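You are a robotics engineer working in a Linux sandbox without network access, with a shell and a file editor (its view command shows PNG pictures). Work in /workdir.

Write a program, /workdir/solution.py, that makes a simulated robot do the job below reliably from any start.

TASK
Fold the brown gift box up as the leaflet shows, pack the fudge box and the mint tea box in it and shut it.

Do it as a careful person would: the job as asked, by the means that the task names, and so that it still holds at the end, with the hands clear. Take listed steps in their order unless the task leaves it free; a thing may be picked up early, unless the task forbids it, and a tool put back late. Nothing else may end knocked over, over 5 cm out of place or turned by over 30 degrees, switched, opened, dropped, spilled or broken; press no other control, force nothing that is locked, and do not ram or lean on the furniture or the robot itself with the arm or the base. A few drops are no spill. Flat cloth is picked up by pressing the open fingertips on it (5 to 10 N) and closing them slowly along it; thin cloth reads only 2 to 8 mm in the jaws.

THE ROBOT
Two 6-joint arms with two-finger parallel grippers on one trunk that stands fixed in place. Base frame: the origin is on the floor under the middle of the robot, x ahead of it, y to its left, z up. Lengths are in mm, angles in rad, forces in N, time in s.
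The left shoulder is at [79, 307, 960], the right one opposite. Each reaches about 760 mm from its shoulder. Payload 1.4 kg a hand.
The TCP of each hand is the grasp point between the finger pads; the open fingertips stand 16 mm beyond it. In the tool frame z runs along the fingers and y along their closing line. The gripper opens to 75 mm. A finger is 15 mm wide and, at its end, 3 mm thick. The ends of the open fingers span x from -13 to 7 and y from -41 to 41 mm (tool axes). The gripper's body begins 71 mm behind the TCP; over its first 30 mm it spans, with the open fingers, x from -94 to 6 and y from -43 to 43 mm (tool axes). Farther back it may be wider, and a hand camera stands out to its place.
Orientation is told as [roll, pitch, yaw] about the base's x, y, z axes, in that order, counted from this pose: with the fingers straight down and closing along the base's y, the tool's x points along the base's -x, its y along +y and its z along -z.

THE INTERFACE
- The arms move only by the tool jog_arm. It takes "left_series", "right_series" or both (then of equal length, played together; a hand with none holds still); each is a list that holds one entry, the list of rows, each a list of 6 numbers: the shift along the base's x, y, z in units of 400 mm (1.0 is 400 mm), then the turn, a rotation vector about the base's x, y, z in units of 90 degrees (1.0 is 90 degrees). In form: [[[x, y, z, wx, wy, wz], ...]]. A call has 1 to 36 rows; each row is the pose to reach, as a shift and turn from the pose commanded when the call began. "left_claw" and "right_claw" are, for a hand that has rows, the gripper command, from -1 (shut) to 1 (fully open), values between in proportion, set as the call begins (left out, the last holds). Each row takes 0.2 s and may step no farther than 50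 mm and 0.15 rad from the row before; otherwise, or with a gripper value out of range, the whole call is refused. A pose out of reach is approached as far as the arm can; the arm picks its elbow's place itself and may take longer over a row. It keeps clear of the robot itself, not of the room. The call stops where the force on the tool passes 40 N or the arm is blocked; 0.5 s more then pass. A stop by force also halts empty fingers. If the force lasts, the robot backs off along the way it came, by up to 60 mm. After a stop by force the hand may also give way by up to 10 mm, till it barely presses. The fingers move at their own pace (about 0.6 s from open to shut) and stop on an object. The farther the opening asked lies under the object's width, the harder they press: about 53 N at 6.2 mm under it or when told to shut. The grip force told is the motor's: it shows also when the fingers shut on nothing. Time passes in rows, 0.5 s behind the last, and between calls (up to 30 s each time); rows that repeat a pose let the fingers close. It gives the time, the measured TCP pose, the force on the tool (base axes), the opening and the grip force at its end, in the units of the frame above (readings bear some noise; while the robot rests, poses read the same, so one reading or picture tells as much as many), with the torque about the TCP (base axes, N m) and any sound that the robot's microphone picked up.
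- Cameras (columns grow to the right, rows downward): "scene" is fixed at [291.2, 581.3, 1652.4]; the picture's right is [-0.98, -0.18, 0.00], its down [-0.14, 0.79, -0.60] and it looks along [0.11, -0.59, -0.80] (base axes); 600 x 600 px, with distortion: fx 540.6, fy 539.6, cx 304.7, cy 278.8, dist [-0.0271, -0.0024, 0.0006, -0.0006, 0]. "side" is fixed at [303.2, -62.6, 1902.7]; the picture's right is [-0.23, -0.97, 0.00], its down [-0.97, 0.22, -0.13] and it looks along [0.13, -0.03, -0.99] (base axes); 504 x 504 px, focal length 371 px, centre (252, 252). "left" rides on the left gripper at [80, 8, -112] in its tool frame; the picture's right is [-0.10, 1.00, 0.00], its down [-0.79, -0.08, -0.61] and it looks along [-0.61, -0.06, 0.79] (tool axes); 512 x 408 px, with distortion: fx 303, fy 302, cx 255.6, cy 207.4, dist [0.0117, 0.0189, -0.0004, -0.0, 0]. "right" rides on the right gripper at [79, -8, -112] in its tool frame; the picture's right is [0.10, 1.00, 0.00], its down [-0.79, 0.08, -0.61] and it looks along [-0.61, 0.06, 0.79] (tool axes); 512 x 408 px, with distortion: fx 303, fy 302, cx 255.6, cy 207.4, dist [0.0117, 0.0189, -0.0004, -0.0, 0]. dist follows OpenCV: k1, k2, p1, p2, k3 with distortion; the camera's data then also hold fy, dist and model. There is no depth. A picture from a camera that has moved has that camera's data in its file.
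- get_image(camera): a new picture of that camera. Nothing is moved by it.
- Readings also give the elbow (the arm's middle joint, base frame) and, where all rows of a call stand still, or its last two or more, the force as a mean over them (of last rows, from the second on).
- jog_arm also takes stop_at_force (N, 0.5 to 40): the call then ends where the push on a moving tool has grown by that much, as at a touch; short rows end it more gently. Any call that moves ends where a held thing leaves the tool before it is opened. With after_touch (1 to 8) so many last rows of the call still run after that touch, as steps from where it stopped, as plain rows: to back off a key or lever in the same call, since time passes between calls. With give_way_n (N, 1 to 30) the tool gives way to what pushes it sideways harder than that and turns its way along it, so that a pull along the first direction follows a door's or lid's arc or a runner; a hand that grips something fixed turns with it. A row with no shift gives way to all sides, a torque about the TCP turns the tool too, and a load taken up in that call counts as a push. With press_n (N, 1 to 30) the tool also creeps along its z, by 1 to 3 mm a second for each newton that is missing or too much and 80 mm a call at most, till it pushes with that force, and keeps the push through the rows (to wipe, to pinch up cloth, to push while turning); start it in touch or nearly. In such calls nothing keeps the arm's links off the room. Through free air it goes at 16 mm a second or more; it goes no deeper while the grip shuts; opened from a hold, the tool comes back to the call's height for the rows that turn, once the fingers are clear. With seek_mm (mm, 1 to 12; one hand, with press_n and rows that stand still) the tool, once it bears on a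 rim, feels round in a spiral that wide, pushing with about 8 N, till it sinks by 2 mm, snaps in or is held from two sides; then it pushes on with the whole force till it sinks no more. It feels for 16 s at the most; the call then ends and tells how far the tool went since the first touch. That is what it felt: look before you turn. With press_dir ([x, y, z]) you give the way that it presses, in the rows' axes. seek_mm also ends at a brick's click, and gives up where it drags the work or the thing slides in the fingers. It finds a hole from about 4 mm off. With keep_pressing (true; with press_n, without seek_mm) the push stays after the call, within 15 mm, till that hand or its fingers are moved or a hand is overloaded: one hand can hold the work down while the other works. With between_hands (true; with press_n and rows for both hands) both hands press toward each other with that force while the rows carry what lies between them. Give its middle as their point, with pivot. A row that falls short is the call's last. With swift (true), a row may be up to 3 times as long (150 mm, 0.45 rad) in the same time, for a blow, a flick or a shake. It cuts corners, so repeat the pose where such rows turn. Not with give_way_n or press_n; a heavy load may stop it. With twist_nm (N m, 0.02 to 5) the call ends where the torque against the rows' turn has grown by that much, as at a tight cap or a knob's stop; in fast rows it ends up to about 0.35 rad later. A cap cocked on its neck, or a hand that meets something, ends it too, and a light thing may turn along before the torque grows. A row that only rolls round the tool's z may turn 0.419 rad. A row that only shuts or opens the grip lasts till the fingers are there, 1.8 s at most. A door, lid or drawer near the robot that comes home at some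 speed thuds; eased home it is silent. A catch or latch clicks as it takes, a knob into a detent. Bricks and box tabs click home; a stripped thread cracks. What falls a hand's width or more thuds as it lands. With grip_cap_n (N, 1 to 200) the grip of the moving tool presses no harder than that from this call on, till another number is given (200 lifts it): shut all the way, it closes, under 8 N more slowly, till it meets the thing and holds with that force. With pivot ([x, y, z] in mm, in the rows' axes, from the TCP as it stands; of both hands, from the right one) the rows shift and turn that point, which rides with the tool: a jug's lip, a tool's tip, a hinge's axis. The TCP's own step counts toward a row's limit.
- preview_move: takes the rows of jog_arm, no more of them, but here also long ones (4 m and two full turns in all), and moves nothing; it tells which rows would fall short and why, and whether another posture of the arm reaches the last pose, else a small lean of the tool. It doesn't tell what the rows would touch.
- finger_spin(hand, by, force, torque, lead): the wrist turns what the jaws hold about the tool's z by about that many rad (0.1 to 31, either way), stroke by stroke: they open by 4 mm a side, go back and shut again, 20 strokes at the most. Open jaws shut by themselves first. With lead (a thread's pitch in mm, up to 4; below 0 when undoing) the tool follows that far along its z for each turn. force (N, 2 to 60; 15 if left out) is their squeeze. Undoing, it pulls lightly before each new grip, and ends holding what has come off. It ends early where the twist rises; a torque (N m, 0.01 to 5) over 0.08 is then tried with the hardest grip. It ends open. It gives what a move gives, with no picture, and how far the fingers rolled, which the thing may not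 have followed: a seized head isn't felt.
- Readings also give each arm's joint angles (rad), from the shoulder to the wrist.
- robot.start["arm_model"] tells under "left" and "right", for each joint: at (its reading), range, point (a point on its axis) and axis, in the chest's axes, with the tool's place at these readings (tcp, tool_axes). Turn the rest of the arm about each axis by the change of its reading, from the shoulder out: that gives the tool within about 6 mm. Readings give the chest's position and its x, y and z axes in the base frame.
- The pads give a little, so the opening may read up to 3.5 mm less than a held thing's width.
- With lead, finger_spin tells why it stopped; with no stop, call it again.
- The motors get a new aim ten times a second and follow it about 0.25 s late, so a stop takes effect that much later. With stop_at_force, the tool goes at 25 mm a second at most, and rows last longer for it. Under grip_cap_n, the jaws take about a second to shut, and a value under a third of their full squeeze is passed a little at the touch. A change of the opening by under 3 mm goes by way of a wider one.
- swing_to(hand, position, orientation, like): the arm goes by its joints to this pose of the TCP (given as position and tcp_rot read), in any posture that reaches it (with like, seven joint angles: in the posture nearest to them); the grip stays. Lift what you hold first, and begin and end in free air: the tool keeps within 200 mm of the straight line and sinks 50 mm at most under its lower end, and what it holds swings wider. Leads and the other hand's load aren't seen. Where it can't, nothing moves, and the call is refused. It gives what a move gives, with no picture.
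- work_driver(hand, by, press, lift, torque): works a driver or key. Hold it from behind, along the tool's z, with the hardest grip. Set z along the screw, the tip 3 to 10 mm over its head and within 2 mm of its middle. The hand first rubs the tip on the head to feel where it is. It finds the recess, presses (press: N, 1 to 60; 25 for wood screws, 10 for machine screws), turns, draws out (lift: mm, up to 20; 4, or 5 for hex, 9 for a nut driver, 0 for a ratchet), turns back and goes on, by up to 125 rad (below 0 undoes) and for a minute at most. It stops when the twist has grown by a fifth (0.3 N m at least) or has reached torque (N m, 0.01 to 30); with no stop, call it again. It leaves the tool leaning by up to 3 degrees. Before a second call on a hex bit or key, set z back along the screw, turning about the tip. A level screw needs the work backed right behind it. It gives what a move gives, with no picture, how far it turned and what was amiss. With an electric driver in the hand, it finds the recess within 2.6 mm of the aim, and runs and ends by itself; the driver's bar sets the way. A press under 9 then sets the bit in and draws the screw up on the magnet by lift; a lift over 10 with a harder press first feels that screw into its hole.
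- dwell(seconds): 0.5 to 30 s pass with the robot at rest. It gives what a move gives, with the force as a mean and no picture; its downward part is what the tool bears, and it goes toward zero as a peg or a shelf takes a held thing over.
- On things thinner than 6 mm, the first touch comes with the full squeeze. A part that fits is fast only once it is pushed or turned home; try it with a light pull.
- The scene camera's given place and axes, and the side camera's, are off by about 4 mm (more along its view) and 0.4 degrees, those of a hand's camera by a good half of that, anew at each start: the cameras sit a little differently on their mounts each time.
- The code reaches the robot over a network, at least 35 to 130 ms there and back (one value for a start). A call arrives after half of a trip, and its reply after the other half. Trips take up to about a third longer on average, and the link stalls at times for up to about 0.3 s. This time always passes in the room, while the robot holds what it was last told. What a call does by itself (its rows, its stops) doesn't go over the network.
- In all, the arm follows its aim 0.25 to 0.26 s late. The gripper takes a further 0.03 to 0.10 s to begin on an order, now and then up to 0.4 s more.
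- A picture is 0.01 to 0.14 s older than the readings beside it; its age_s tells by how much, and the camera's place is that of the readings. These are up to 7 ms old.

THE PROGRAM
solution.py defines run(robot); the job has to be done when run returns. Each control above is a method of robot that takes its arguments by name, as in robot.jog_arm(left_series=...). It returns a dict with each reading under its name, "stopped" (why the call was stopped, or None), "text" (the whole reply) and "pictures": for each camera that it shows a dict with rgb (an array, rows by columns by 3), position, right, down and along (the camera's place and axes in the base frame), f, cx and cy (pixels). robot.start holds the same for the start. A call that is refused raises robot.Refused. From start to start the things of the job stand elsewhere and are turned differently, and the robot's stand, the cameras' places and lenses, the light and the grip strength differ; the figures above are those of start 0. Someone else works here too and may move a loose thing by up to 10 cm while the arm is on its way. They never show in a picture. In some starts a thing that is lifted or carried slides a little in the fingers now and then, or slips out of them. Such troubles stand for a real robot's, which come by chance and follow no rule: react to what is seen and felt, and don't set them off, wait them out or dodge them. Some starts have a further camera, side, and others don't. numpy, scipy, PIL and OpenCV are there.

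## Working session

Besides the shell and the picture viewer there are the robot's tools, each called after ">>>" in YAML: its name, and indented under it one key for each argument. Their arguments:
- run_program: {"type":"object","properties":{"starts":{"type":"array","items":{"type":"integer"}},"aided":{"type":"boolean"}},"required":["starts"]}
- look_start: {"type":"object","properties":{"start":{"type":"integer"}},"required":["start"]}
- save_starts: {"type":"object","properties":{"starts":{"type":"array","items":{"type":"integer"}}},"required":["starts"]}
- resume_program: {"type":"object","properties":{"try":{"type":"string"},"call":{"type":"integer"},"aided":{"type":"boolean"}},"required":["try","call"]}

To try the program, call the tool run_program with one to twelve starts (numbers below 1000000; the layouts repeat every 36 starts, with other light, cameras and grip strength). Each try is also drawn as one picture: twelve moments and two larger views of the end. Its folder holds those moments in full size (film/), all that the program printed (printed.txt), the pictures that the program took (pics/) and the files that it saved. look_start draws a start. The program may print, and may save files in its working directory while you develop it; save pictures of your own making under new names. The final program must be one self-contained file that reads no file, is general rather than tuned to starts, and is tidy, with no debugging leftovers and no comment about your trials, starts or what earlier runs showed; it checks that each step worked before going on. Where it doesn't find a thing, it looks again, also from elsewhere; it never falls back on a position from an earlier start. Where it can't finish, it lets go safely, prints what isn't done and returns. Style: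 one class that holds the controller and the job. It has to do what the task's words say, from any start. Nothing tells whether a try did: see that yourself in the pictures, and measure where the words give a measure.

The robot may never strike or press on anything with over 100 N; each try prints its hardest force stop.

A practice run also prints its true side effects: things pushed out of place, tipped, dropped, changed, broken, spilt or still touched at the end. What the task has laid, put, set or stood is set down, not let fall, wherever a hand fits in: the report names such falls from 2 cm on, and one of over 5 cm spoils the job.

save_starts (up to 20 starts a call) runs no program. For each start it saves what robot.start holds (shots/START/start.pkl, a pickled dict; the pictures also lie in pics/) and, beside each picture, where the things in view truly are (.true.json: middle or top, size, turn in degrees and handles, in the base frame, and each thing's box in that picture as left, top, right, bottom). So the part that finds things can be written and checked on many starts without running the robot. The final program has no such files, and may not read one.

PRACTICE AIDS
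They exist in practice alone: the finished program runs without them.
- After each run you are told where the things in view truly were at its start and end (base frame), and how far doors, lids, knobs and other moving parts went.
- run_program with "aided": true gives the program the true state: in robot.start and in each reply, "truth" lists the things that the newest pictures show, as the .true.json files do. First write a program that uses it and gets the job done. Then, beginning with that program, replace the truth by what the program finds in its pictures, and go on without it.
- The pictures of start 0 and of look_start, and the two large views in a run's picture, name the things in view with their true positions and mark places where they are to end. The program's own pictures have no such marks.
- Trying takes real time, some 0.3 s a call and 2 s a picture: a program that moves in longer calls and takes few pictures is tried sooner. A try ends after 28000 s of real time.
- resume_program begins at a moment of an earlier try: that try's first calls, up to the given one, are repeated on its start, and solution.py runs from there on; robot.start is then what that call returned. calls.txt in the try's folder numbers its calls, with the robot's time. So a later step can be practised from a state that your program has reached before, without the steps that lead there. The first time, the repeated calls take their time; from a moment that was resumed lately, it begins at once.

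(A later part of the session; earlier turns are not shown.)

```bash
cd /workdir && ls && ls exp tools src && wc -l src/* && cat src/a_head.py src/b_arm.py
```

```text
exp
pics
runs
shots
solution.py
src
start0
tools
v
exp:
c1.py
e1.py
e2.py
e3.py
e4.py
e5.py
f1.py
f2.py
f3.py
f4.py
f5.py
g1.py
g2.py
g3.py
lib0.py
lib1.py
p1.py

src:
a_head.py
b_arm.py
c_eye.py
d_prep.py
e_fold.py

tools:
apex.py
build.py
chk.py
col.py
col2.py
common.py
dev.py
devtail.py
fitflat.py
hid.py
jid.py
last.sh
layouts.pkl
model.py
ov.py
rect.py
sheet.py
show.py
stiff.py
summ.py
t1.py
t2.py
t3.py
tops.py
tops2.py
wr.py
  140 src/a_head.py
  173 src/b_arm.py
  362 src/c_eye.py
   37 src/d_prep.py
  139 src/e_fold.py
  851 total
"""Folds a flat mailer box, packs two small boxes in it and shuts it.

The box's own frame has its origin on the table under the middle of the box's floor, u toward
the lid, v to the left and z up. Lengths are in mm, forces in N, hinge angles in degrees.
"""
from copy import copy
from types import SimpleNamespace

import cv2
import numpy as np
from scipy.ndimage import map_coordinates
from scipy.spatial.transform import Rotation

HANDS = ('left', 'right')
SIDE = {'left': 1, 'right': -1}
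OTHER = {'left': 'right', 'right': 'left'}
TABLE = 740.0
TRUNK = (810.0, 855.0)  # the heights between which the plate under the shoulders lies
FINGERTIP = 16.0
OPEN = 75.0
DOWN = np.array([0.0, 0.0, -1.0])

# The arms: joints in use, their stiffness (N mm / rad), the lag that their friction causes, and
# the play and the share of flex that lie between the motors and the links.
JOINTS = [0, 1, 3, 4, 5, 6]
STIFFNESS = np.array([80e3, 80e3, 80e3, 10e3, 10e3, 10e3])
FRICTION = np.radians([0.4, 1.25, 0.9, 0.8, 0.6, 0.7])
PLAY = np.radians([0.13, 0.02, 0.02, 0.12, 0.12, 0.25])
FLEX = 0.07
# Spread of what the readings hide: joint offsets, sag, tool turn (degrees), tool and base shift.
HIDDEN = np.array([1, 1, 1, 2, 2, 2, 0.1, 1.5, 1.5, 2.5, 2.5, 0.5, 0.6, 0.6, 0.6, 2.5, 2.5, 2.5, 10, 10, 5])
# A finger's outline in the tool frame, from the fingertip: x, thickness, z.
FINGER = np.array([(7, 3, 0), (-8, 3, 0), (-42, 12, -40), (-66, 17, -57), (-94, 22, -66), (-94, 22, -87),
                   (7, 22, -87)], float)
APEX = (5.0, 2.1)  # the corner of a fingertip that its camera sees: x, and y beyond the pad

# Places of the left hand over the table (x, y, height, then out, ahead, yaw as in tool) for the first looks.
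SURVEY = [(380, 280, 240, 0, 4, -90), (300, 300, 260, 25, 25, -30), (420, 160, 260, 10, 18, -70)]
PARK = (380, 345, 190, 12, 8, -80)
CALIBRATION = [(300, 200, 230, 20, 10, 0), (300, 130, 130, 0, 25, 0), (340, 150, 130, 35, 0, 0),
               (330, 170, 150, 45, 20, 20), (390, 250, 120, 55, 10, 0), (370, 130, 150, 10, 10, 50),
               (430, 170, 140, 10, 10, -45), (380, 210, 110, 25, 0, -90), (400, 150, 170, 0, 0, -110),
               (320, 200, 190, 10, 0, -60)]

CELL = 5.0
MAP_X, MAP_Y = np.meshgrid(np.arange(0, 1050, CELL), np.arange(-700, 700, CELL), indexing='ij')


def vec(*values):
    return np.array(values, float)


def unit(v):
    return np.asarray(v, float) / np.linalg.norm(v)


def expm(w):
    return Rotation.from_rotvec(w).as_matrix()


def logm(matrix):
    return Rotation.from_matrix(matrix).as_rotvec()


def turn(axis, degrees):
    return expm(np.eye(3)['xyz'.index(axis)] * np.radians(degrees))


def cos(degrees):
    return np.cos(np.radians(degrees))


def sin(degrees):
    return np.sin(np.radians(degrees))


def tool(out=0, ahead=0, yaw=0):
    """A left hand's axes: fingers down, turned by yaw, then leaning back and out to its side."""
    return turn('x', -out) @ turn('y', -ahead) @ turn('z', yaw) @ np.diag([-1.0, 1.0, -1.0])


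def blank_panels():
    """The blank's panels, parents first: name -> parent, point on the hinge, its axis, outline."""
    def both(half):
        return half + [(u, -v) for u, v in reversed(half)]

    panels = {
        'floor': (None, (0, 0), (1, 0), both([(-64, 103.3), (64, 103.3)])),
        'front wall': ('floor', (-64, 0), (0, 1),
                       both([(-64, 100), (-128.7, 100), (-128.7, 11), (-121, 8), (-117.7, 1)])),
        'back wall': ('floor', (64, 0), (0, -1), both([(64, 100), (129, 100)])),
        'lid': ('back wall', (129, 0), (0, -1), both([(129, 92), (253.3, 92)])),
        'tuck flap': ('lid', (253.3, 0), (0, -1), both([(253.3, 88), (293, 88), (303, 85.3), (310.3, 78), (313, 68)])),
    }
    ear = [(126, 100), (124, 135), (111, 160), (70, 160), (67, 157), (67, 100)]
    for hand, s in SIDE.items():
        for name, parent, hinge, outline in (
                ('front ear', 'front wall', 99.9, [(-u, v) for u, v in ear]),
                ('back ear', 'back wall', 99.9, ear),
                ('outer wall', 'floor', 103.3, [(-65, 103.3), (-65, 168.3), (65, 168.3), (65, 103.3)]),
                ('wall top', hand + ' outer wall', 168.3, [(-62, 168.3), (-62, 175), (62, 175), (62, 168.3)]),
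                ('inner wall', hand + ' wall top', 175,
                 [(-62, 175), (-58, 238), (-46, 238), (-44, 241), (-24, 241), (-22, 238), (22, 238), (24, 241),
                  (44, 241), (46, 238), (58, 238), (62, 175)]),
                ('lid wing', 'lid', 92.1,
                 [(130, 92), (133, 103), (141, 118), (155, 131), (184, 148), (227, 148), (247, 92)])):
            panels[f'{hand} {name}'] = (parent, (0, s * hinge), (s, 0), [(u, s * v) for u, v in outline])
    return panels


PANELS = blank_panels()
LEAFLET = (420, 193, 275)
ITEMS = {'fudge box': (110, 52, 20), 'mint tea box': (100, 55, 20)}


class GiftBoxPacker:
    """Drives the two arms, reads the cameras and does the job step by step."""

    def __init__(self, robot):
        self.robot = robot
        self.reading = robot.start
        self.fixed = {name: np.zeros(6) for name in robot.start['pictures'] if name not in HANDS}
        self.tones = {}
        self.arms = {}
        for hand in HANDS:
            model, chest = robot.start['arm_model'][hand], np.array(robot.start['chest position'])
            axis = np.array(model['axis'])[JOINTS]
            axes = Rotation.from_matrix(np.array(model['tool_axes']).T).as_matrix()
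            self.arms[hand] = SimpleNamespace(
                zero=np.array(model['at'])[JOINTS], limits=np.array(model['range'])[JOINTS],
                point=np.array(model['point'])[JOINTS] + chest, axis=axis / np.linalg.norm(axis, axis=1)[:, None],
                tip=np.array(model['tcp']) + chest + FINGERTIP * axes[:, 2], axes=axes,
                errors=np.zeros(len(HIDDEN)), doubt=np.diag(HIDDEN ** 2.0), camera_shift=np.zeros(3), lag=np.zeros(6))
            self.forget_command(hand)
        self.box = np.zeros(3)
        self.angles = dict.fromkeys(PANELS, 0.0)
        self.table = None
        self.leaflet = None
        self.items = {}

    # ------------------------------------------------------------------ the arms

    def motors(self, hand):
        return np.array(self.reading[hand + '_joint angles'])[JOINTS]

    def joints(self, hand):
        return self.motors(hand) - self.arms[hand].lag

    def gap(self, hand):
        return self.reading[hand + '_finger_gap']

    def forget_command(self, hand):
        """At the start and after a stop the robot is commanded to where it stands."""
        arm = self.arms[hand]
        axes = Rotation.from_euler('xyz', self.reading[hand + '_tcp_rot']).as_matrix() @ tool()
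        arm.sent = np.array(self.reading[hand + '_position']), axes
        arm.aim, arm.heading, arm.side, arm.push = self.joints(hand), np.zeros(6), np.zeros(6), np.zeros(3)

    def chain(self, hand, q):
        """The fingertip, the tool's axes and the joints' axes and points, as the readings have them."""
        arm = self.arms[hand]
        rotation, shift, axis, point = np.eye(3), np.zeros(3), [], []
        for own_axis, own_point, step in zip(arm.axis, arm.point, expm(arm.axis * (q - arm.zero)[:, None])):
            axis.append(rotation @ own_axis)
            point.append(rotation @ own_point + shift)
            shift = shift + rotation @ (own_point - step @ own_point)
            rotation = rotation @ step
        return rotation @ arm.tip + shift, rotation @ arm.axes, np.array(axis), np.array(point)

    def error_model(self, hand, q):
        """Also the Jacobian, and how each hidden error shifts and turns the fingertip."""
        tip, axes, axis, point = self.chain(hand, q)
        jacobian = np.r_[np.cross(axis, tip - point).T, axis.T]
        load = np.cross(axis, tip + axes @ vec(-44, 0, -126) - point)[:, 2] / 300
        none, degree = np.zeros((3, 3)), np.radians(1)
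        effect = np.c_[degree * jacobian, degree * jacobian * load, np.r_[none, degree * axes], np.r_[axes, none],
                       np.r_[np.eye(3), none]]
        return tip, axes, jacobian, effect

    def true_pose(self, hand, q=None):
        tip, axes, jacobian, effect = self.error_model(hand, self.joints(hand) if q is None else q)
        error = effect @ self.arms[hand].errors
        return tip + error[:3], expm(error[3:]) @ axes, jacobian

    def solve(self, hand, tip, axes, q):
        """Joint angles near q that bring the true fingertip to this pose, or None."""
        scale = vec(300, 300, 300, 1, 1, 1)
        for _ in range(60):
            now, now_axes, jacobian = self.true_pose(hand, q)
            miss = np.r_[tip - now, logm(axes @ now_axes.T)] / scale
            if np.abs(miss).max() < 4e-4:
                limits = self.arms[hand].limits
                return q if min((q - limits[:, 0]).min(), (limits[:, 1] - q).min()) > 0.025 else None
            jacobian = jacobian / scale[:, None]
            step = jacobian.T @ np.linalg.solve(jacobian @ jacobian.T + 1e-4 * np.eye(6), miss)
            q = q + step * min(1, 0.4 / np.abs(step).max())
        return None

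    def posture(self, hand, tip, axes):
        """Joint angles for a pose, with the elbow up, whatever the arm's present ones are."""
        arm = self.arms[hand]
        wrist = tip + axes @ vec(-44, 0, -182) - arm.point[0]
        bearing = np.arctan2(wrist[1], wrist[0]) * np.sign(arm.axis[0, 2])
        for roll in (0, -1.3, 1.3):
            q = self.solve(hand, tip, axes, vec(bearing, 0.6, 1.6, 0.6, 1.57, roll))
            if q is not None:
                return q
        return None

    def move(self, ways, step=30.0, gaps=None, rest=0, **options):
        """Takes each hand along its way: poses of (fingertip, axes, push that it exerts there).

        A hand that holds the box down meanwhile leans against the other hand's sideways push.
        """
        ways = {hand: way if isinstance(way, list) else [way] for hand, way in ways.items()}
        last = {hand: self.true_pose(hand, self.arms[hand].aim)[:2] + (self.arms[hand].push,) for hand in ways}
        paths = {hand: [] for hand in ways}
        for i in range(max(map(len, ways.values()))):
            goal = {hand: way[min(i, len(way) - 1)] for hand, way in ways.items()}
            change = {hand: (goal[hand][0] - tip, logm(goal[hand][1] @ axes.T), goal[hand][2] - push)
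                      for hand, (tip, axes, push) in last.items()}
            count = max(int(np.linalg.norm(part) / size + 0.95) for parts in change.values()
                        for part, size in zip(parts, (step, min(0.12, step / 100), 4))) or 1
            for hand, (tip, axes, push) in last.items():
                shift, spin, more = change[hand]
                for share in np.arange(1, count + 1) / count:
                    q = self.solve(hand, tip + share * shift, expm(share * spin) @ axes,
                                   paths[hand][-1][0] if paths[hand] else self.arms[hand].aim)
                    if q is None:
                        raise RuntimeError(f'the {hand} arm cannot reach {(tip + share * shift).round()}')
                    paths[hand].append((q, push + share * more))
            last = goal
        for hand in list(paths):
            holder = self.arms[OTHER[hand]]
            if OTHER[hand] not in paths and holder.push[2] < -10:
                paths[OTHER[hand]] = [(holder.aim, np.r_[-0.7 * push[:2], holder.push[2]]) for _, push in paths[hand]]
        self.play({hand: path + path[-1:] * rest for hand, path in paths.items()}, gaps, **options)

    def swing(self, goals, gaps=None):
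        """Takes each hand to its pose through free air, by its joints."""
        ends = {hand: self.posture(hand, *goal[:2]) for hand, goal in goals.items()}
        for hand, q in ends.items():
            if q is None:
                raise RuntimeError(f'the {hand} arm cannot reach {goals[hand][0].round()}')
        count = int(max(np.abs(q - self.arms[hand].aim).max() for hand, q in ends.items()) / 0.1) + 2
        shares = (1 - np.cos(np.linspace(0, np.pi, count + 1)[1:])) / 2
        self.play({hand: [(self.arms[hand].aim + share * (q - self.arms[hand].aim), np.zeros(3)) for share in shares]
                   for hand, q in ends.items()}, gaps)

    def grip(self, gaps, rows=3, **options):
        self.play({hand: [(self.arms[hand].aim, self.arms[hand].push)] * rows for hand in gaps}, gaps, **options)

    def renew_command(self):
        """After a stop the commanded poses are unsure: commands both hands, in free air, to where they are."""
        for hand in HANDS:
            self.forget_command(hand)
            self.reading = self.robot.swing_to(
                hand=hand, position=list(self.reading[hand + '_position']),
                orientation=list(self.reading[hand + '_tcp_rot']), like=list(self.reading[hand + '_joint angles']))

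    def play(self, paths, gaps=None, firm=True, **options):
        """Plays joint paths, aiming beyond them by what the joints' friction and the push take away."""
        count = len(next(iter(paths.values())))
        poses = {hand: [self.arms[hand].sent] * (count + 1) for hand in HANDS}
        for hand, path in paths.items():
            arm, anchor = self.arms[hand], self.joints(hand)
            for i, (q, push) in enumerate(path):
                moves = np.abs(q - anchor) > np.radians(0.12)
                arm.heading = np.where(moves, np.sign(q - anchor), arm.heading / 2)
                anchor, arm.side = np.where(moves, q, anchor), np.where(moves, arm.heading, arm.side)
                give = push @ self.true_pose(hand, q)[2][:3] / STIFFNESS
                arm.lag = arm.side * PLAY + FLEX * give
                tip, axes = self.chain(hand, q + arm.lag + arm.heading * FRICTION + give)[:2]
                poses[hand][i + 1] = tip - FINGERTIP * axes[:, 2], axes
                arm.aim, arm.push = q, push
        rows = {hand: [] for hand in HANDS}
        for i in range(count):
            change = {hand: (way[i + 1][0] - way[i][0], logm(way[i + 1][1] @ way[i][1].T))
                      for hand, way in poses.items()}
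            parts = 1 + int(max(max(np.linalg.norm(shift) / 48, np.linalg.norm(spin) / 0.145)
                                for shift, spin in change.values()))
            for hand, (shift, spin) in change.items():
                rows[hand] += [(poses[hand][i][0] + share * shift, expm(share * spin) @ poses[hand][i][1])
                               for share in np.arange(1, parts + 1) / parts]
        for hand, gap in (gaps or {}).items():
            options[hand + '_claw'] = float(np.clip(2 * gap / OPEN - 1, -1, 1))
        for first in range(0, len(rows['left']), 36):
            for hand, arm in self.arms.items():
                batch = rows[hand][first:first + 36]
                options[hand + '_series'] = [[np.r_[(place - arm.sent[0]) / 400,
                                                    logm(axes @ arm.sent[1].T) / (np.pi / 2)].tolist()
                                              for place, axes in batch]]
                arm.sent = batch[-1]
            self.reading = self.robot.jog_arm(**options)
            if self.reading['stopped'] or 'out of reach' in self.reading['text']:
                for hand in HANDS:
                    self.forget_command(hand)
                if not firm and 'left the tool' in self.reading['text']:
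                    return
                raise RuntimeError(f'the arms stopped: {self.reading["stopped"] or "out of reach"}')

    def at(self, hand, tip, axes, push=(0, 0, 0), box=None):
        """A pose that is told in the box's frame for the left hand; the right hand's is its mirror image."""
        x, y, yaw = self.box if box is None else box
        mirror = np.diag([1.0, SIDE[hand], 1.0])
        frame = turn('z', yaw) @ mirror
        return vec(x, y, TABLE) + frame @ tip, frame @ axes @ mirror, frame @ push

    def place_of(self, hand):
        """Where the fingertip is in the box's frame, told as for the left hand."""
        origin, _, _ = self.at(hand, (0, 0, 0), np.eye(3))
        return turn('z', -self.box[2]) @ (self.true_pose(hand)[0] - origin) * vec(1, SIDE[hand], 1)
```

```bash
cd /workdir && cat src/c_eye.py src/d_prep.py
```

```text
    # ------------------------------------------------------------------ the cameras

    def look(self, name):
        """A new picture with its camera's true place, and what its colours say about each pixel."""
        picture = self.robot.get_image(camera=name)['pictures'][name]
        axes = Rotation.from_matrix(np.c_[picture['right'], picture['down'], picture['along']]).as_matrix()
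        view = SimpleNamespace(
            name=name, position=np.array(picture['position']), axes=axes, centre=vec(picture['cx'], picture['cy']),
            focal=vec(picture['f'], picture.get('fy', picture['f'])), lens=picture.get('dist', np.zeros(5)))
        if name in HANDS:
            view.joints = self.joints(name)
            tip, axes = self.chain(name, self.motors(name))[:2]
            view.tip, view.tool, _ = self.true_pose(name)
            view.position = view.tip + view.tool @ (axes.T @ (view.position - tip) + self.arms[name].camera_shift)
            view.axes = view.tool @ axes.T @ view.axes
        else:
            view.tip = view.position
            view = self.shifted(view, self.fixed[name])
        red, green, blue = np.log(cv2.GaussianBlur(picture['rgb'].astype(np.float32), (0, 0), 0.7) + 4).transpose(2, 0, 1)
        warm, light, tint = red - blue, (red + green + blue) / 3, green - red
        view.clear = self.clear_of_arms(view, light.shape)
        if name not in self.tones:
            seen = view.clear & self.draw(view, [self.rectangle(300, 750, -450, 450)], light.shape)
            seen &= light > np.percentile(light[seen], 35) if seen.any() else False
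            grey = seen & (warm < np.percentile(warm[seen], 15) + 0.15) if seen.any() else view.clear
            self.tones[name] = [np.median(layer[grey]) for layer in (warm, light, tint)]
        warm, view.light, view.tint = (layer - tone for layer, tone in zip((warm, light, tint), self.tones[name]))
        view.warm = warm + 0.55 * np.clip(view.light, -0.9, 0)
        lit = view.clear & (view.light > -1.15)
        view.card = np.clip((view.warm - 0.22) / 0.14, -1, 1) * lit
        return view

    @staticmethod
    def shifted(view, change):
        """The view after its hand, or a fixed camera, has shifted and turned a little."""
        view, spin = copy(view), expm(change[3:])
        view.position = view.tip + change[:3] + spin @ (view.position - view.tip)
        view.axes = spin @ view.axes
        return view

    @staticmethod
    def project(view, points):
        """Pixels of points, and their depths."""
        seen = (points - view.position) @ view.axes
        depth = seen[..., 2]
        flat = seen[..., :2] / np.maximum(depth, 5)[..., None]
        square = np.minimum((flat ** 2).sum(-1, keepdims=True), 1.5)
        flat = flat * (1 + square * (view.lens[0] + square * view.lens[1]))
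        return flat * view.focal + view.centre, depth

    @staticmethod
    def rectangle(x0, x1, y0, y1):
        return np.array([(x0, y0, TABLE), (x1, y0, TABLE), (x1, y1, TABLE), (x0, y1, TABLE)], float)

    def draw(self, view, polygons, shape=None):
        """The pixels that these polygons cover."""
        mask = np.zeros(view.card.shape if shape is None else shape, np.uint8)
        for polygon in polygons:
            if np.linalg.norm(polygon[2] - polygon[0]) > 400:
                polygon = np.linspace(polygon, np.roll(polygon, -1, 0), 20, False, axis=1).reshape(-1, 3)
            pixels, depth = self.project(view, polygon)
            if (depth > 10).sum() > 2:
                cv2.fillPoly(mask, [np.round(pixels[depth > 10] * 8).astype(np.int32)], 1, shift=3)
        return mask > 0

    def clear_of_arms(self, view, shape):
        """The pixels that the robot's trunk, arms and fingers leave free."""
        mask = np.zeros(shape, np.uint8)

        def cover(solid):
            pixels, depth = self.project(view, solid)
            if (depth > 10).sum() > 2:
                cv2.fillConvexPoly(mask, cv2.convexHull(pixels[depth > 10].astype(np.int32)), 1)

        cover(np.array([(x, y, z) for x in (-120, 25, 152) for y in range(-450, 451, 60) for z in TRUNK]))
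        for hand in HANDS:
            tip, axes, _ = self.true_pose(hand)
            _, _, axis, point = self.chain(hand, self.joints(hand))
            solids = [np.r_[FINGER * (1, 0, 1), FINGER][[0, 1, 2, k, 6, 7, 8, 9, k + 7, 13]] * (1, s, 1)
                      + (0, s * self.gap(hand) / 2, 0) for s in (1, -1) for k in (2, 3, 4, 5)]
            solids.append(np.array([(x, y, z) for x in (-94, 6) for y in (-46, 46) for z in (-85, -115)]))
            for solid in solids:
                cover(tip + solid @ axes.T)
            if hand == view.name:
                continue
            wrist, camera = tip + axes @ vec(-44, 0, -125), tip + axes @ vec(80, 0, -128)
            elbow = point[2] + 55 * unit(np.cross(point[3] - point[2], axis[2]) * np.sign(axis[2] @ np.cross(
                point[2] - point[1], point[3] - point[2])))
            for start, end, radius in ((point[0], point[1], 60), (point[1], point[2], 48), (point[2], elbow, 52),
                                       (elbow, point[3], 42), (point[3], wrist, 42), (wrist, camera, 12),
                                       (camera, camera, 26), (point[4], point[4] + 40 * SIDE[hand] * axis[4], 42)):
                for pixel, depth in zip(*self.project(view, np.linspace(start, end, 10))):
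                    if depth > radius:
                        cv2.circle(mask, tuple(map(int, pixel)), int(view.focal[0] * radius / depth), 1, -1)
        return cv2.dilate(mask, np.ones((11, 11) if view.name in HANDS else (5, 5))) == 0

    def from_above(self, view, layer, height=0.0):
        """A picture's layer as a map of the plane at this height over the table."""
        pixels, depth = self.project(view, np.dstack([MAP_X, MAP_Y, np.full_like(MAP_X, TABLE + height)]))
        pixels = np.where(depth[..., None] > 20, pixels, -9).astype(np.float32)
        return cv2.remap(layer.astype(np.float32), pixels[..., 0], pixels[..., 1], cv2.INTER_LINEAR)

    @staticmethod
    def search(evidence, outlines, margin, yaws):
        """The x, y and yaw at which a shape, with a margin of something else round it, fits a map best."""
        half = int(max(np.abs(outline).max() for outline in outlines) * 1.1 / CELL) + margin + 2
        best = -np.inf, None
        for yaw in yaws:
            inside = np.zeros((2 * half + 1,) * 2, np.uint8)
            for outline in outlines:
                cells = (outline[:, :2] @ turn('z', yaw)[:2, :2].T)[:, ::-1] / CELL + half
                cv2.fillPoly(inside, [np.round(cells * 8).astype(np.int32)], 1, shift=3)
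            around = cv2.dilate(inside, np.ones((2 * margin + 1,) * 2)) - inside
            kernel = (inside / inside.sum() - around / max(around.sum(), 1)).astype(np.float32) / 2
            score = cv2.filter2D(evidence.astype(np.float32), -1, kernel, borderType=cv2.BORDER_CONSTANT)
            cell = np.unravel_index(score.argmax(), score.shape)
            if score[cell] > best[0]:
                best = score[cell], vec(MAP_X[cell], MAP_Y[cell], yaw)
        return best

    @staticmethod
    def climb(score, x, steps, rounds=4):
        """Pattern search for the best score, with steps that halve."""
        best = score(x)
        for steps in (np.diag(steps) / 2 ** k for k in range(rounds)):
            for _ in range(12):
                before = best
                for step in np.r_[steps, -steps]:
                    value = score(x + step)
                    if value > best:
                        best, x = value, x + step
                if best == before:
                    break
        return x

    def find_edges(self, view, polygons, reach):
        """Points along the polygons' outline, and how far off the edge of card lies from each."""
        corners = np.vstack(polygons)
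        offsets = np.cumsum([0] + [len(polygon) for polygon in polygons])
        following = np.concatenate([np.roll(np.arange(a, b), -1) for a, b in zip(offsets, offsets[1:])])
        counts = (np.linalg.norm(corners[following] - corners, axis=1) // 6).astype(int)
        first = np.repeat(np.arange(len(corners)), counts)
        share = np.concatenate([(np.arange(n) + 0.5) / n for n in counts if n])[:, None]
        blend = np.zeros((len(first), len(corners)))
        np.put_along_axis(blend, np.c_[first, following[first]], np.c_[1 - share, share], 1)
        pixels, depth = self.project(view, blend @ corners)
        along = self.project(view, blend @ corners + 0.01 * (corners[following] - corners)[first])[0] - pixels
        normal = along[:, ::-1] * (1, -1) / (np.linalg.norm(along, axis=1, keepdims=True) + 1e-9)

        def sample(layer, distances, outside=0.0):
            spots = pixels[:, None] + normal[:, None] * np.asarray(distances)[:, None]
            return map_coordinates(layer.astype(np.float32), [spots[..., 1], spots[..., 0]], order=1, cval=outside)

        covered = self.draw(view, polygons)
        normal *= np.sign(sample(covered, [-2.5]) - sample(covered, [2.5]))
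        keep = (depth > 40) & (sample(covered, [2.5, 5]).max(1) < 0.1) & (sample(view.clear, [-4, 0, 4]).min(1) > 0.9)
        blend, pixels, normal = blend[keep], pixels[keep], normal[keep]
        distances = np.arange(-reach - 3, reach + 3.1, 0.5)
        card, warm, light, clear = (sample(layer, distances) for layer in (view.card, view.warm, view.light, view.clear))
        inner, outer = slice(4, -8), slice(8, -4)
        score = (np.minimum(warm[:, inner], 0.5) - np.maximum(warm[:, outer], 0)) * 3
        score += np.clip(light[:, inner] - light[:, outer], 0, 0.6) * 1.5
        score *= (card[:, :-12] > 0.2) & (card[:, 12:] < 0.1) & (clear[:, :-12] > 0.9) & (clear[:, 12:] > 0.9)
        distances = distances[6:-6]
        peak = score.max(1, keepdims=True, initial=0)
        weight = np.clip(score - 0.6 * peak, 0, None) * (np.abs(distances - distances[score.argmax(1)][:, None]) < 2)
        offset = (weight * distances).sum(1) / (weight.sum(1) + 1e-9)
        return blend, normal, (pixels * normal).sum(1) + offset, peak[:, 0] > 0.35

    def match(self, scene, x, spread, reaches, slack=None):
        """Fits x so that each outline in scene(x), a list of (view, polygons), lies on the edges seen.

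        Gives x, what the pictures tell about it (inverse covariance) and the share of the outline found.
        """
        count = len(x)
        slack = [1e-3] * len(scene(x)) if slack is None else slack
        prior = np.diag(np.r_[spread, np.repeat(slack, 2)] ** -2.0)
        start, change = x, np.zeros(len(prior))
        for reach in reaches:
            edges = [self.find_edges(view, polygons, reach) for view, polygons in scene(x)]
            found = np.concatenate([edge[3] for edge in edges])

            def misses(x):
                return np.concatenate([(self.project(view, blend @ np.vstack(polygons))[0] * normal).sum(1) - target
                                       for (view, polygons), (blend, normal, target, _) in zip(scene(x), edges)])

            miss = misses(x)
            slope = np.zeros((len(miss), len(prior)))
            slope[:, :count] = np.array([(misses(x + step) - miss) / step.sum() for step in np.diag(spread) / 100]).T
            rows = np.cumsum([0] + [len(edge[3]) for edge in edges])
            for i, edge in enumerate(edges):
                slope[rows[i]:rows[i + 1], count + 2 * i:count + 2 * i + 2] = edge[1]
            miss = miss - slope[:, :count] @ change[:count]
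            for i in range(6):
                weight = 0.3 * found / (1 + ((miss + slope @ change) / max(reach / (2 + i), 0.7)) ** 2)
                told = slope.T @ (slope * weight[:, None])
                change = -np.linalg.solve(told + prior, slope.T @ (weight * miss))
            x = start + change[:count]
        hits = found & (np.abs(miss + slope @ change) < 1.5)
        return x, told[:count, :count], hits.sum() / (len(hits) + 15)

    # ------------------------------------------------------------------ the things on the table

    def panels(self, box=None, angles=None, level=1.5):
        """The outlines of the box's panels in the base frame; level is the depth within the card."""
        x, y, yaw = self.box if box is None else box
        angles = {**self.angles, **(angles or {})}
        frames, outlines = {None: (turn('z', yaw), vec(x, y, TABLE + 1.5))}, []
        for name, (parent, point, axis, outline) in PANELS.items():
            rotation, shift = frames[parent]
            fold, point = expm(vec(*axis, 0) * np.radians(angles[name])), vec(*point, 0)
            frames[name] = rotation, shift = rotation @ fold, shift + rotation @ (point - fold @ point)
            outlines.append(np.c_[outline, np.full(len(outline), level - 1.5)] @ rotation.T + shift)
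        return outlines

    def find_blank(self, views):
        """Finds the flat blank and gives how sure that is."""
        weights = [0.4 if view.name in HANDS else 1.0 for view in views]
        maps = [weight * self.from_above(view, view.card * (view.warm < 0.66)) for weight, view in zip(weights, views)]
        evidence = sum(maps) / np.maximum(sum(np.abs(layer) for layer in maps), 0.4)
        flat = [np.array(panel[3], float) for panel in PANELS.values()]
        score, box = self.search(evidence, flat, 4, np.arange(-180, 180, 5))
        self.box, _, _ = self.match(lambda box: [(view, self.panels(box, level=3)) for view in views], box,
                                    vec(20, 20, 5), (8, 5, 3, 3), [30 if view.name in HANDS else 3 for view in views])
        return score

    def align_fixed(self, views):
        """Sets each fixed camera so that it sees the flat blank where it is taken to be."""
        flat = self.panels(level=3)
        for view in views:
            change, _, support = self.match(lambda x: [(self.shifted(view, x), flat)], np.zeros(6),
                                            vec(5, 5, 5, 0.008, 0.008, 0.008), (8, 5, 3, 3))
            if support > 0.3:
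                self.fixed[view.name] = self.fixed[view.name] + change

    def learn_errors(self, view, sightings):
        """Learns from a hand's picture of the flat blank how its readings are off. Gives whether it fitted."""
        arm, flat = self.arms[view.name], self.panels(level=3)
        _, _, jacobian, effect = self.error_model(view.name, view.joints)
        play = jacobian @ jacobian.T * np.radians(0.2) ** 2 + np.diag(vec(0.5, 0.5, 0.5, 0.002, 0.002, 0.002) ** 2)
        doubt = effect @ arm.doubt @ effect.T + play
        spread, change = np.sqrt(np.diag(doubt)), np.zeros(6)
        if spread[3:].max() > 0.015:
            def overlap(x):
                inside = self.draw(self.shifted(view, x), flat)
                return 2 * view.card[inside].sum() - view.card[cv2.dilate(np.uint8(inside), np.ones((21, 21))) > 0].sum()

            change = self.climb(overlap, change, spread, 3)
        change, told, support = self.match(lambda x: [(self.shifted(view, x), flat)], change, 2 * spread, (14, 8, 5, 3, 3))
        if support < 0.6:
            return False
        sightings.append((effect, effect @ arm.errors + change, np.linalg.solve(np.eye(6) + told @ play, told)))
        trust = np.ones(len(sightings))
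        for _ in range(8):
            arm.doubt = np.linalg.inv(np.diag(HIDDEN ** -2.0) + sum(
                share * effect.T @ weight @ effect for share, (effect, _, weight) in zip(trust, sightings)))
            arm.errors = arm.doubt @ sum(
                share * effect.T @ weight @ seen for share, (effect, seen, weight) in zip(trust, sightings))
            trust = [1 / (1 + (seen - effect @ arm.errors) @ weight @ (seen - effect @ arm.errors) / 15)
                     for effect, seen, weight in sightings]
        return trust[-1] > 0.3

    def learn_fingertips(self, hand, views):
        """Finds where the camera sits against the open fingertips, from their corners in its pictures."""
        view, arm = views[-1], self.arms[hand]
        light = np.percentile([other.light for other in views], 70, axis=0).astype(np.float32)
        corners = np.array([(APEX[0], s * (self.gap(hand) / 2 + APEX[1]), 0) for s in (1, -1)]) @ view.tool.T + view.tip
        seen = []
        for x, y in self.project(view, corners)[0].astype(int):
            window = cv2.resize(np.exp(light[y - 22:y + 22, x - 22:x + 22]), None, fx=4, fy=4, interpolation=cv2.INTER_CUBIC)
            dark = window < (np.median(window[:30]) + np.percentile(window[-30:], 10)) / 2
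            labels = cv2.connectedComponents(np.uint8(dark))[1]
            rows, columns = np.nonzero(labels == np.bincount(labels[-1], labels[-1] > 0).argmax())
            top = rows < rows.min() + 8
            seen.append(vec(columns[top].mean(), rows[top].mean()) / 4 + (x - 22.375, y - 22.375))

        def miss(shift):
            return (self.project(view, corners - view.tool @ shift)[0] - seen).ravel()

        slope = np.array([miss(step) - miss(np.zeros(3)) for step in np.eye(3)]).T
        shift = -np.linalg.solve(slope.T @ slope + 0.1 * np.eye(3), slope.T @ miss(np.zeros(3)))
        if np.abs(shift).max() < 7 and np.abs(miss(shift)).max() < 2.5:
            arm.camera_shift = arm.camera_shift + shift
            arm.errors[15:18] -= shift

    def map_room(self, views):
        """Finds the table's edges, and the left front corner and the turn of the leaflet that stands on it."""
        seen = [self.from_above(view, view.clear) > 0.99 for view in views]
        grey = sum(self.from_above(view, (view.card < -0.3) * 2.0 - 1) * mask for view, mask in zip(views, seen))
        grey = np.clip(grey / np.maximum(sum(seen), 1), -0.6, 0.6) - 0.05
        grey[self.footprint(self.panels(), 10)] = 0.5

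        def best_run(profile):
            total = np.r_[0, np.cumsum(profile)]
            return np.unravel_index(np.triu(total[None] - total[:, None]).argmax(), (len(total),) * 2)

        front, back = best_run(grey[:, np.abs(MAP_Y[0]) < 350].sum(1))
        right, left = best_run(grey[front:front + int(350 / CELL)].sum(0))
        self.table = MAP_X[front, 0], MAP_X[back - 1, 0], MAP_Y[0, right], MAP_Y[0, left - 1]

        rises, counts = np.zeros_like(MAP_X), np.zeros_like(MAP_X)
        for view in views:
            paper = self.from_above(view, view.light + 0.5 * view.warm)
            usable = self.from_above(view, view.clear & (view.card < 0.7)) > 0.99
            usable = usable[:-3] & usable[3:]
            rises[1:-2] += (np.clip(paper[3:] - paper[:-3], 0, 0.35) - 0.12) * usable
            counts[1:-2] += usable
        rises = np.where(MAP_X > self.table[0] + 250, rises / (counts + 0.5), -0.1)
        rises[self.footprint(self.panels(), 0)] = -0.1
        strip = np.array([(-4, LEAFLET[0] / 2), (4, LEAFLET[0] / 2), (4, -LEAFLET[0] / 2), (-4, -LEAFLET[0] / 2)])
        _, (x, y, yaw) = self.search(rises, [strip], 0, np.arange(-35, 35, 1.5))
        self.leaflet = vec(x - sin(yaw) * LEAFLET[0] / 2, y + cos(yaw) * LEAFLET[0] / 2, yaw)

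    @staticmethod
    def footprint(polygons, margin):
        """The map's cells under these polygons or within the margin of them."""
        mask = np.zeros(MAP_X.shape, np.uint8)
        for polygon in polygons:
            cells = (polygon[:, 1::-1] - (MAP_Y[0, 0], MAP_X[0, 0])) / CELL
            cv2.fillPoly(mask, [np.round(cells * 8).astype(np.int32)], 1, shift=3)
        return cv2.distanceTransform(1 - mask, cv2.DIST_L2, 3) * CELL <= margin

    def leaflet_faces(self):
        """The leaflet's foot and its leaning board."""
        width, depth, height = LEAFLET
        foot = np.array([(0, 0, 0), (depth, 0, 0), (depth, -width, 0), (0, -width, 0)])
        board = np.array([(0, 0, 0), (0.53 * height, 0, height), (0.53 * height, -width, height), (0, -width, 0)])
        return [face @ turn('z', self.leaflet[2]).T + (*self.leaflet[:2], TABLE) for face in (foot, board)]

    def look_at_table(self, names=None):
        """Pictures in which only what has the bare table behind it counts."""
        views = [self.look(name) for name in names or (*HANDS, *self.fixed)]
        for view in views:
            size = np.ones((13, 13) if view.name in HANDS else (5, 5))
            bare = self.draw(view, [self.rectangle(*self.table)]) & ~self.draw(view, self.leaflet_faces())
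            view.clear &= cv2.erode(np.uint8(bare), size) > 0
            view.card = view.card * view.clear * (view.tint > -0.45)
        return views

    def measure(self, *hinges, by=None, views=None):
        """Measures where the box stands, as one hand sees it if that is named, and the angles of these hinges.

        Gives the share of the box's outline that was found.
        """
        views = views or self.look_at_table()

        def outlines(x):
            return self.panels(x[:3], dict(zip(hinges, x[3:])))

        def overlap(x):
            polygons = outlines(x)
            return sum(view.card[self.draw(view, polygons)].sum() / (3 if view.name in HANDS else 1) for view in views)

        x = np.r_[self.box, [self.angles[name] for name in hinges]]
        x = self.climb(overlap, x, np.r_[16, 16, 4, [16] * len(hinges)], 3)
        x, _, support = self.match(lambda x: [(view, polygons) for polygons in [outlines(x)] for view in views], x,
                                   np.r_[5, 5, 2, [6] * len(hinges)], (5, 3, 3),
                                   [0.5 if view.name == by else 3.0 if view.name in HANDS else 0.7 for view in views])
        self.box = x[:3]
        self.angles.update(zip(hinges, x[3:]))
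        return support

    # ------------------------------------------------------------------ getting ready

    def hover(self, place, y=0.0):
        """Both hands, open, to this place of the left hand and to its mirror image."""
        self.swing({hand: self.at(hand, place[:3], tool(*place[3:]), box=(0, y, 0)) for hand in HANDS},
                   dict.fromkeys(HANDS, OPEN))

    def park(self, *hands):
        """Takes hands, by way of a height over the walls, to where they are clear of the box and see it."""
        ways = {}
        for hand in hands or HANDS:
            tip, axes, _ = self.true_pose(hand, self.arms[hand].aim)
            goal = self.at(hand, PARK[:3], tool(*PARK[3:]), box=(0, self.box[1], 0))
            ways[hand] = [(tip, axes, np.zeros(3)), (np.maximum(tip, (0, -np.inf, TABLE + 100)), axes, np.zeros(3)), goal]
        self.move(ways, step=40)

    def calibrate(self):
        """Finds the flat blank and learns from it where the cameras and the fingertips truly are."""
        for place in SURVEY:
            self.hover(place)
            views = [self.look(name) for name in (*HANDS, *self.fixed)]
            if self.find_blank(views) < 0.55:
                continue
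            self.align_fixed(views[2:])
            good, sightings = {hand: [] for hand in HANDS}, {hand: [] for hand in HANDS}
            for spot in CALIBRATION:
                self.hover(spot, 0.6 * self.box[1])
                for view in map(self.look, HANDS):
                    if self.learn_errors(view, sightings[view.name]):
                        good[view.name].append(view)
            for hand in HANDS:
                self.learn_fingertips(hand, good[hand])
            self.hover(place)
            views = [self.look(name) for name in (*HANDS, *self.fixed)]
            self.map_room(views + good['left'][2:] + good['right'][2:])
            return
```

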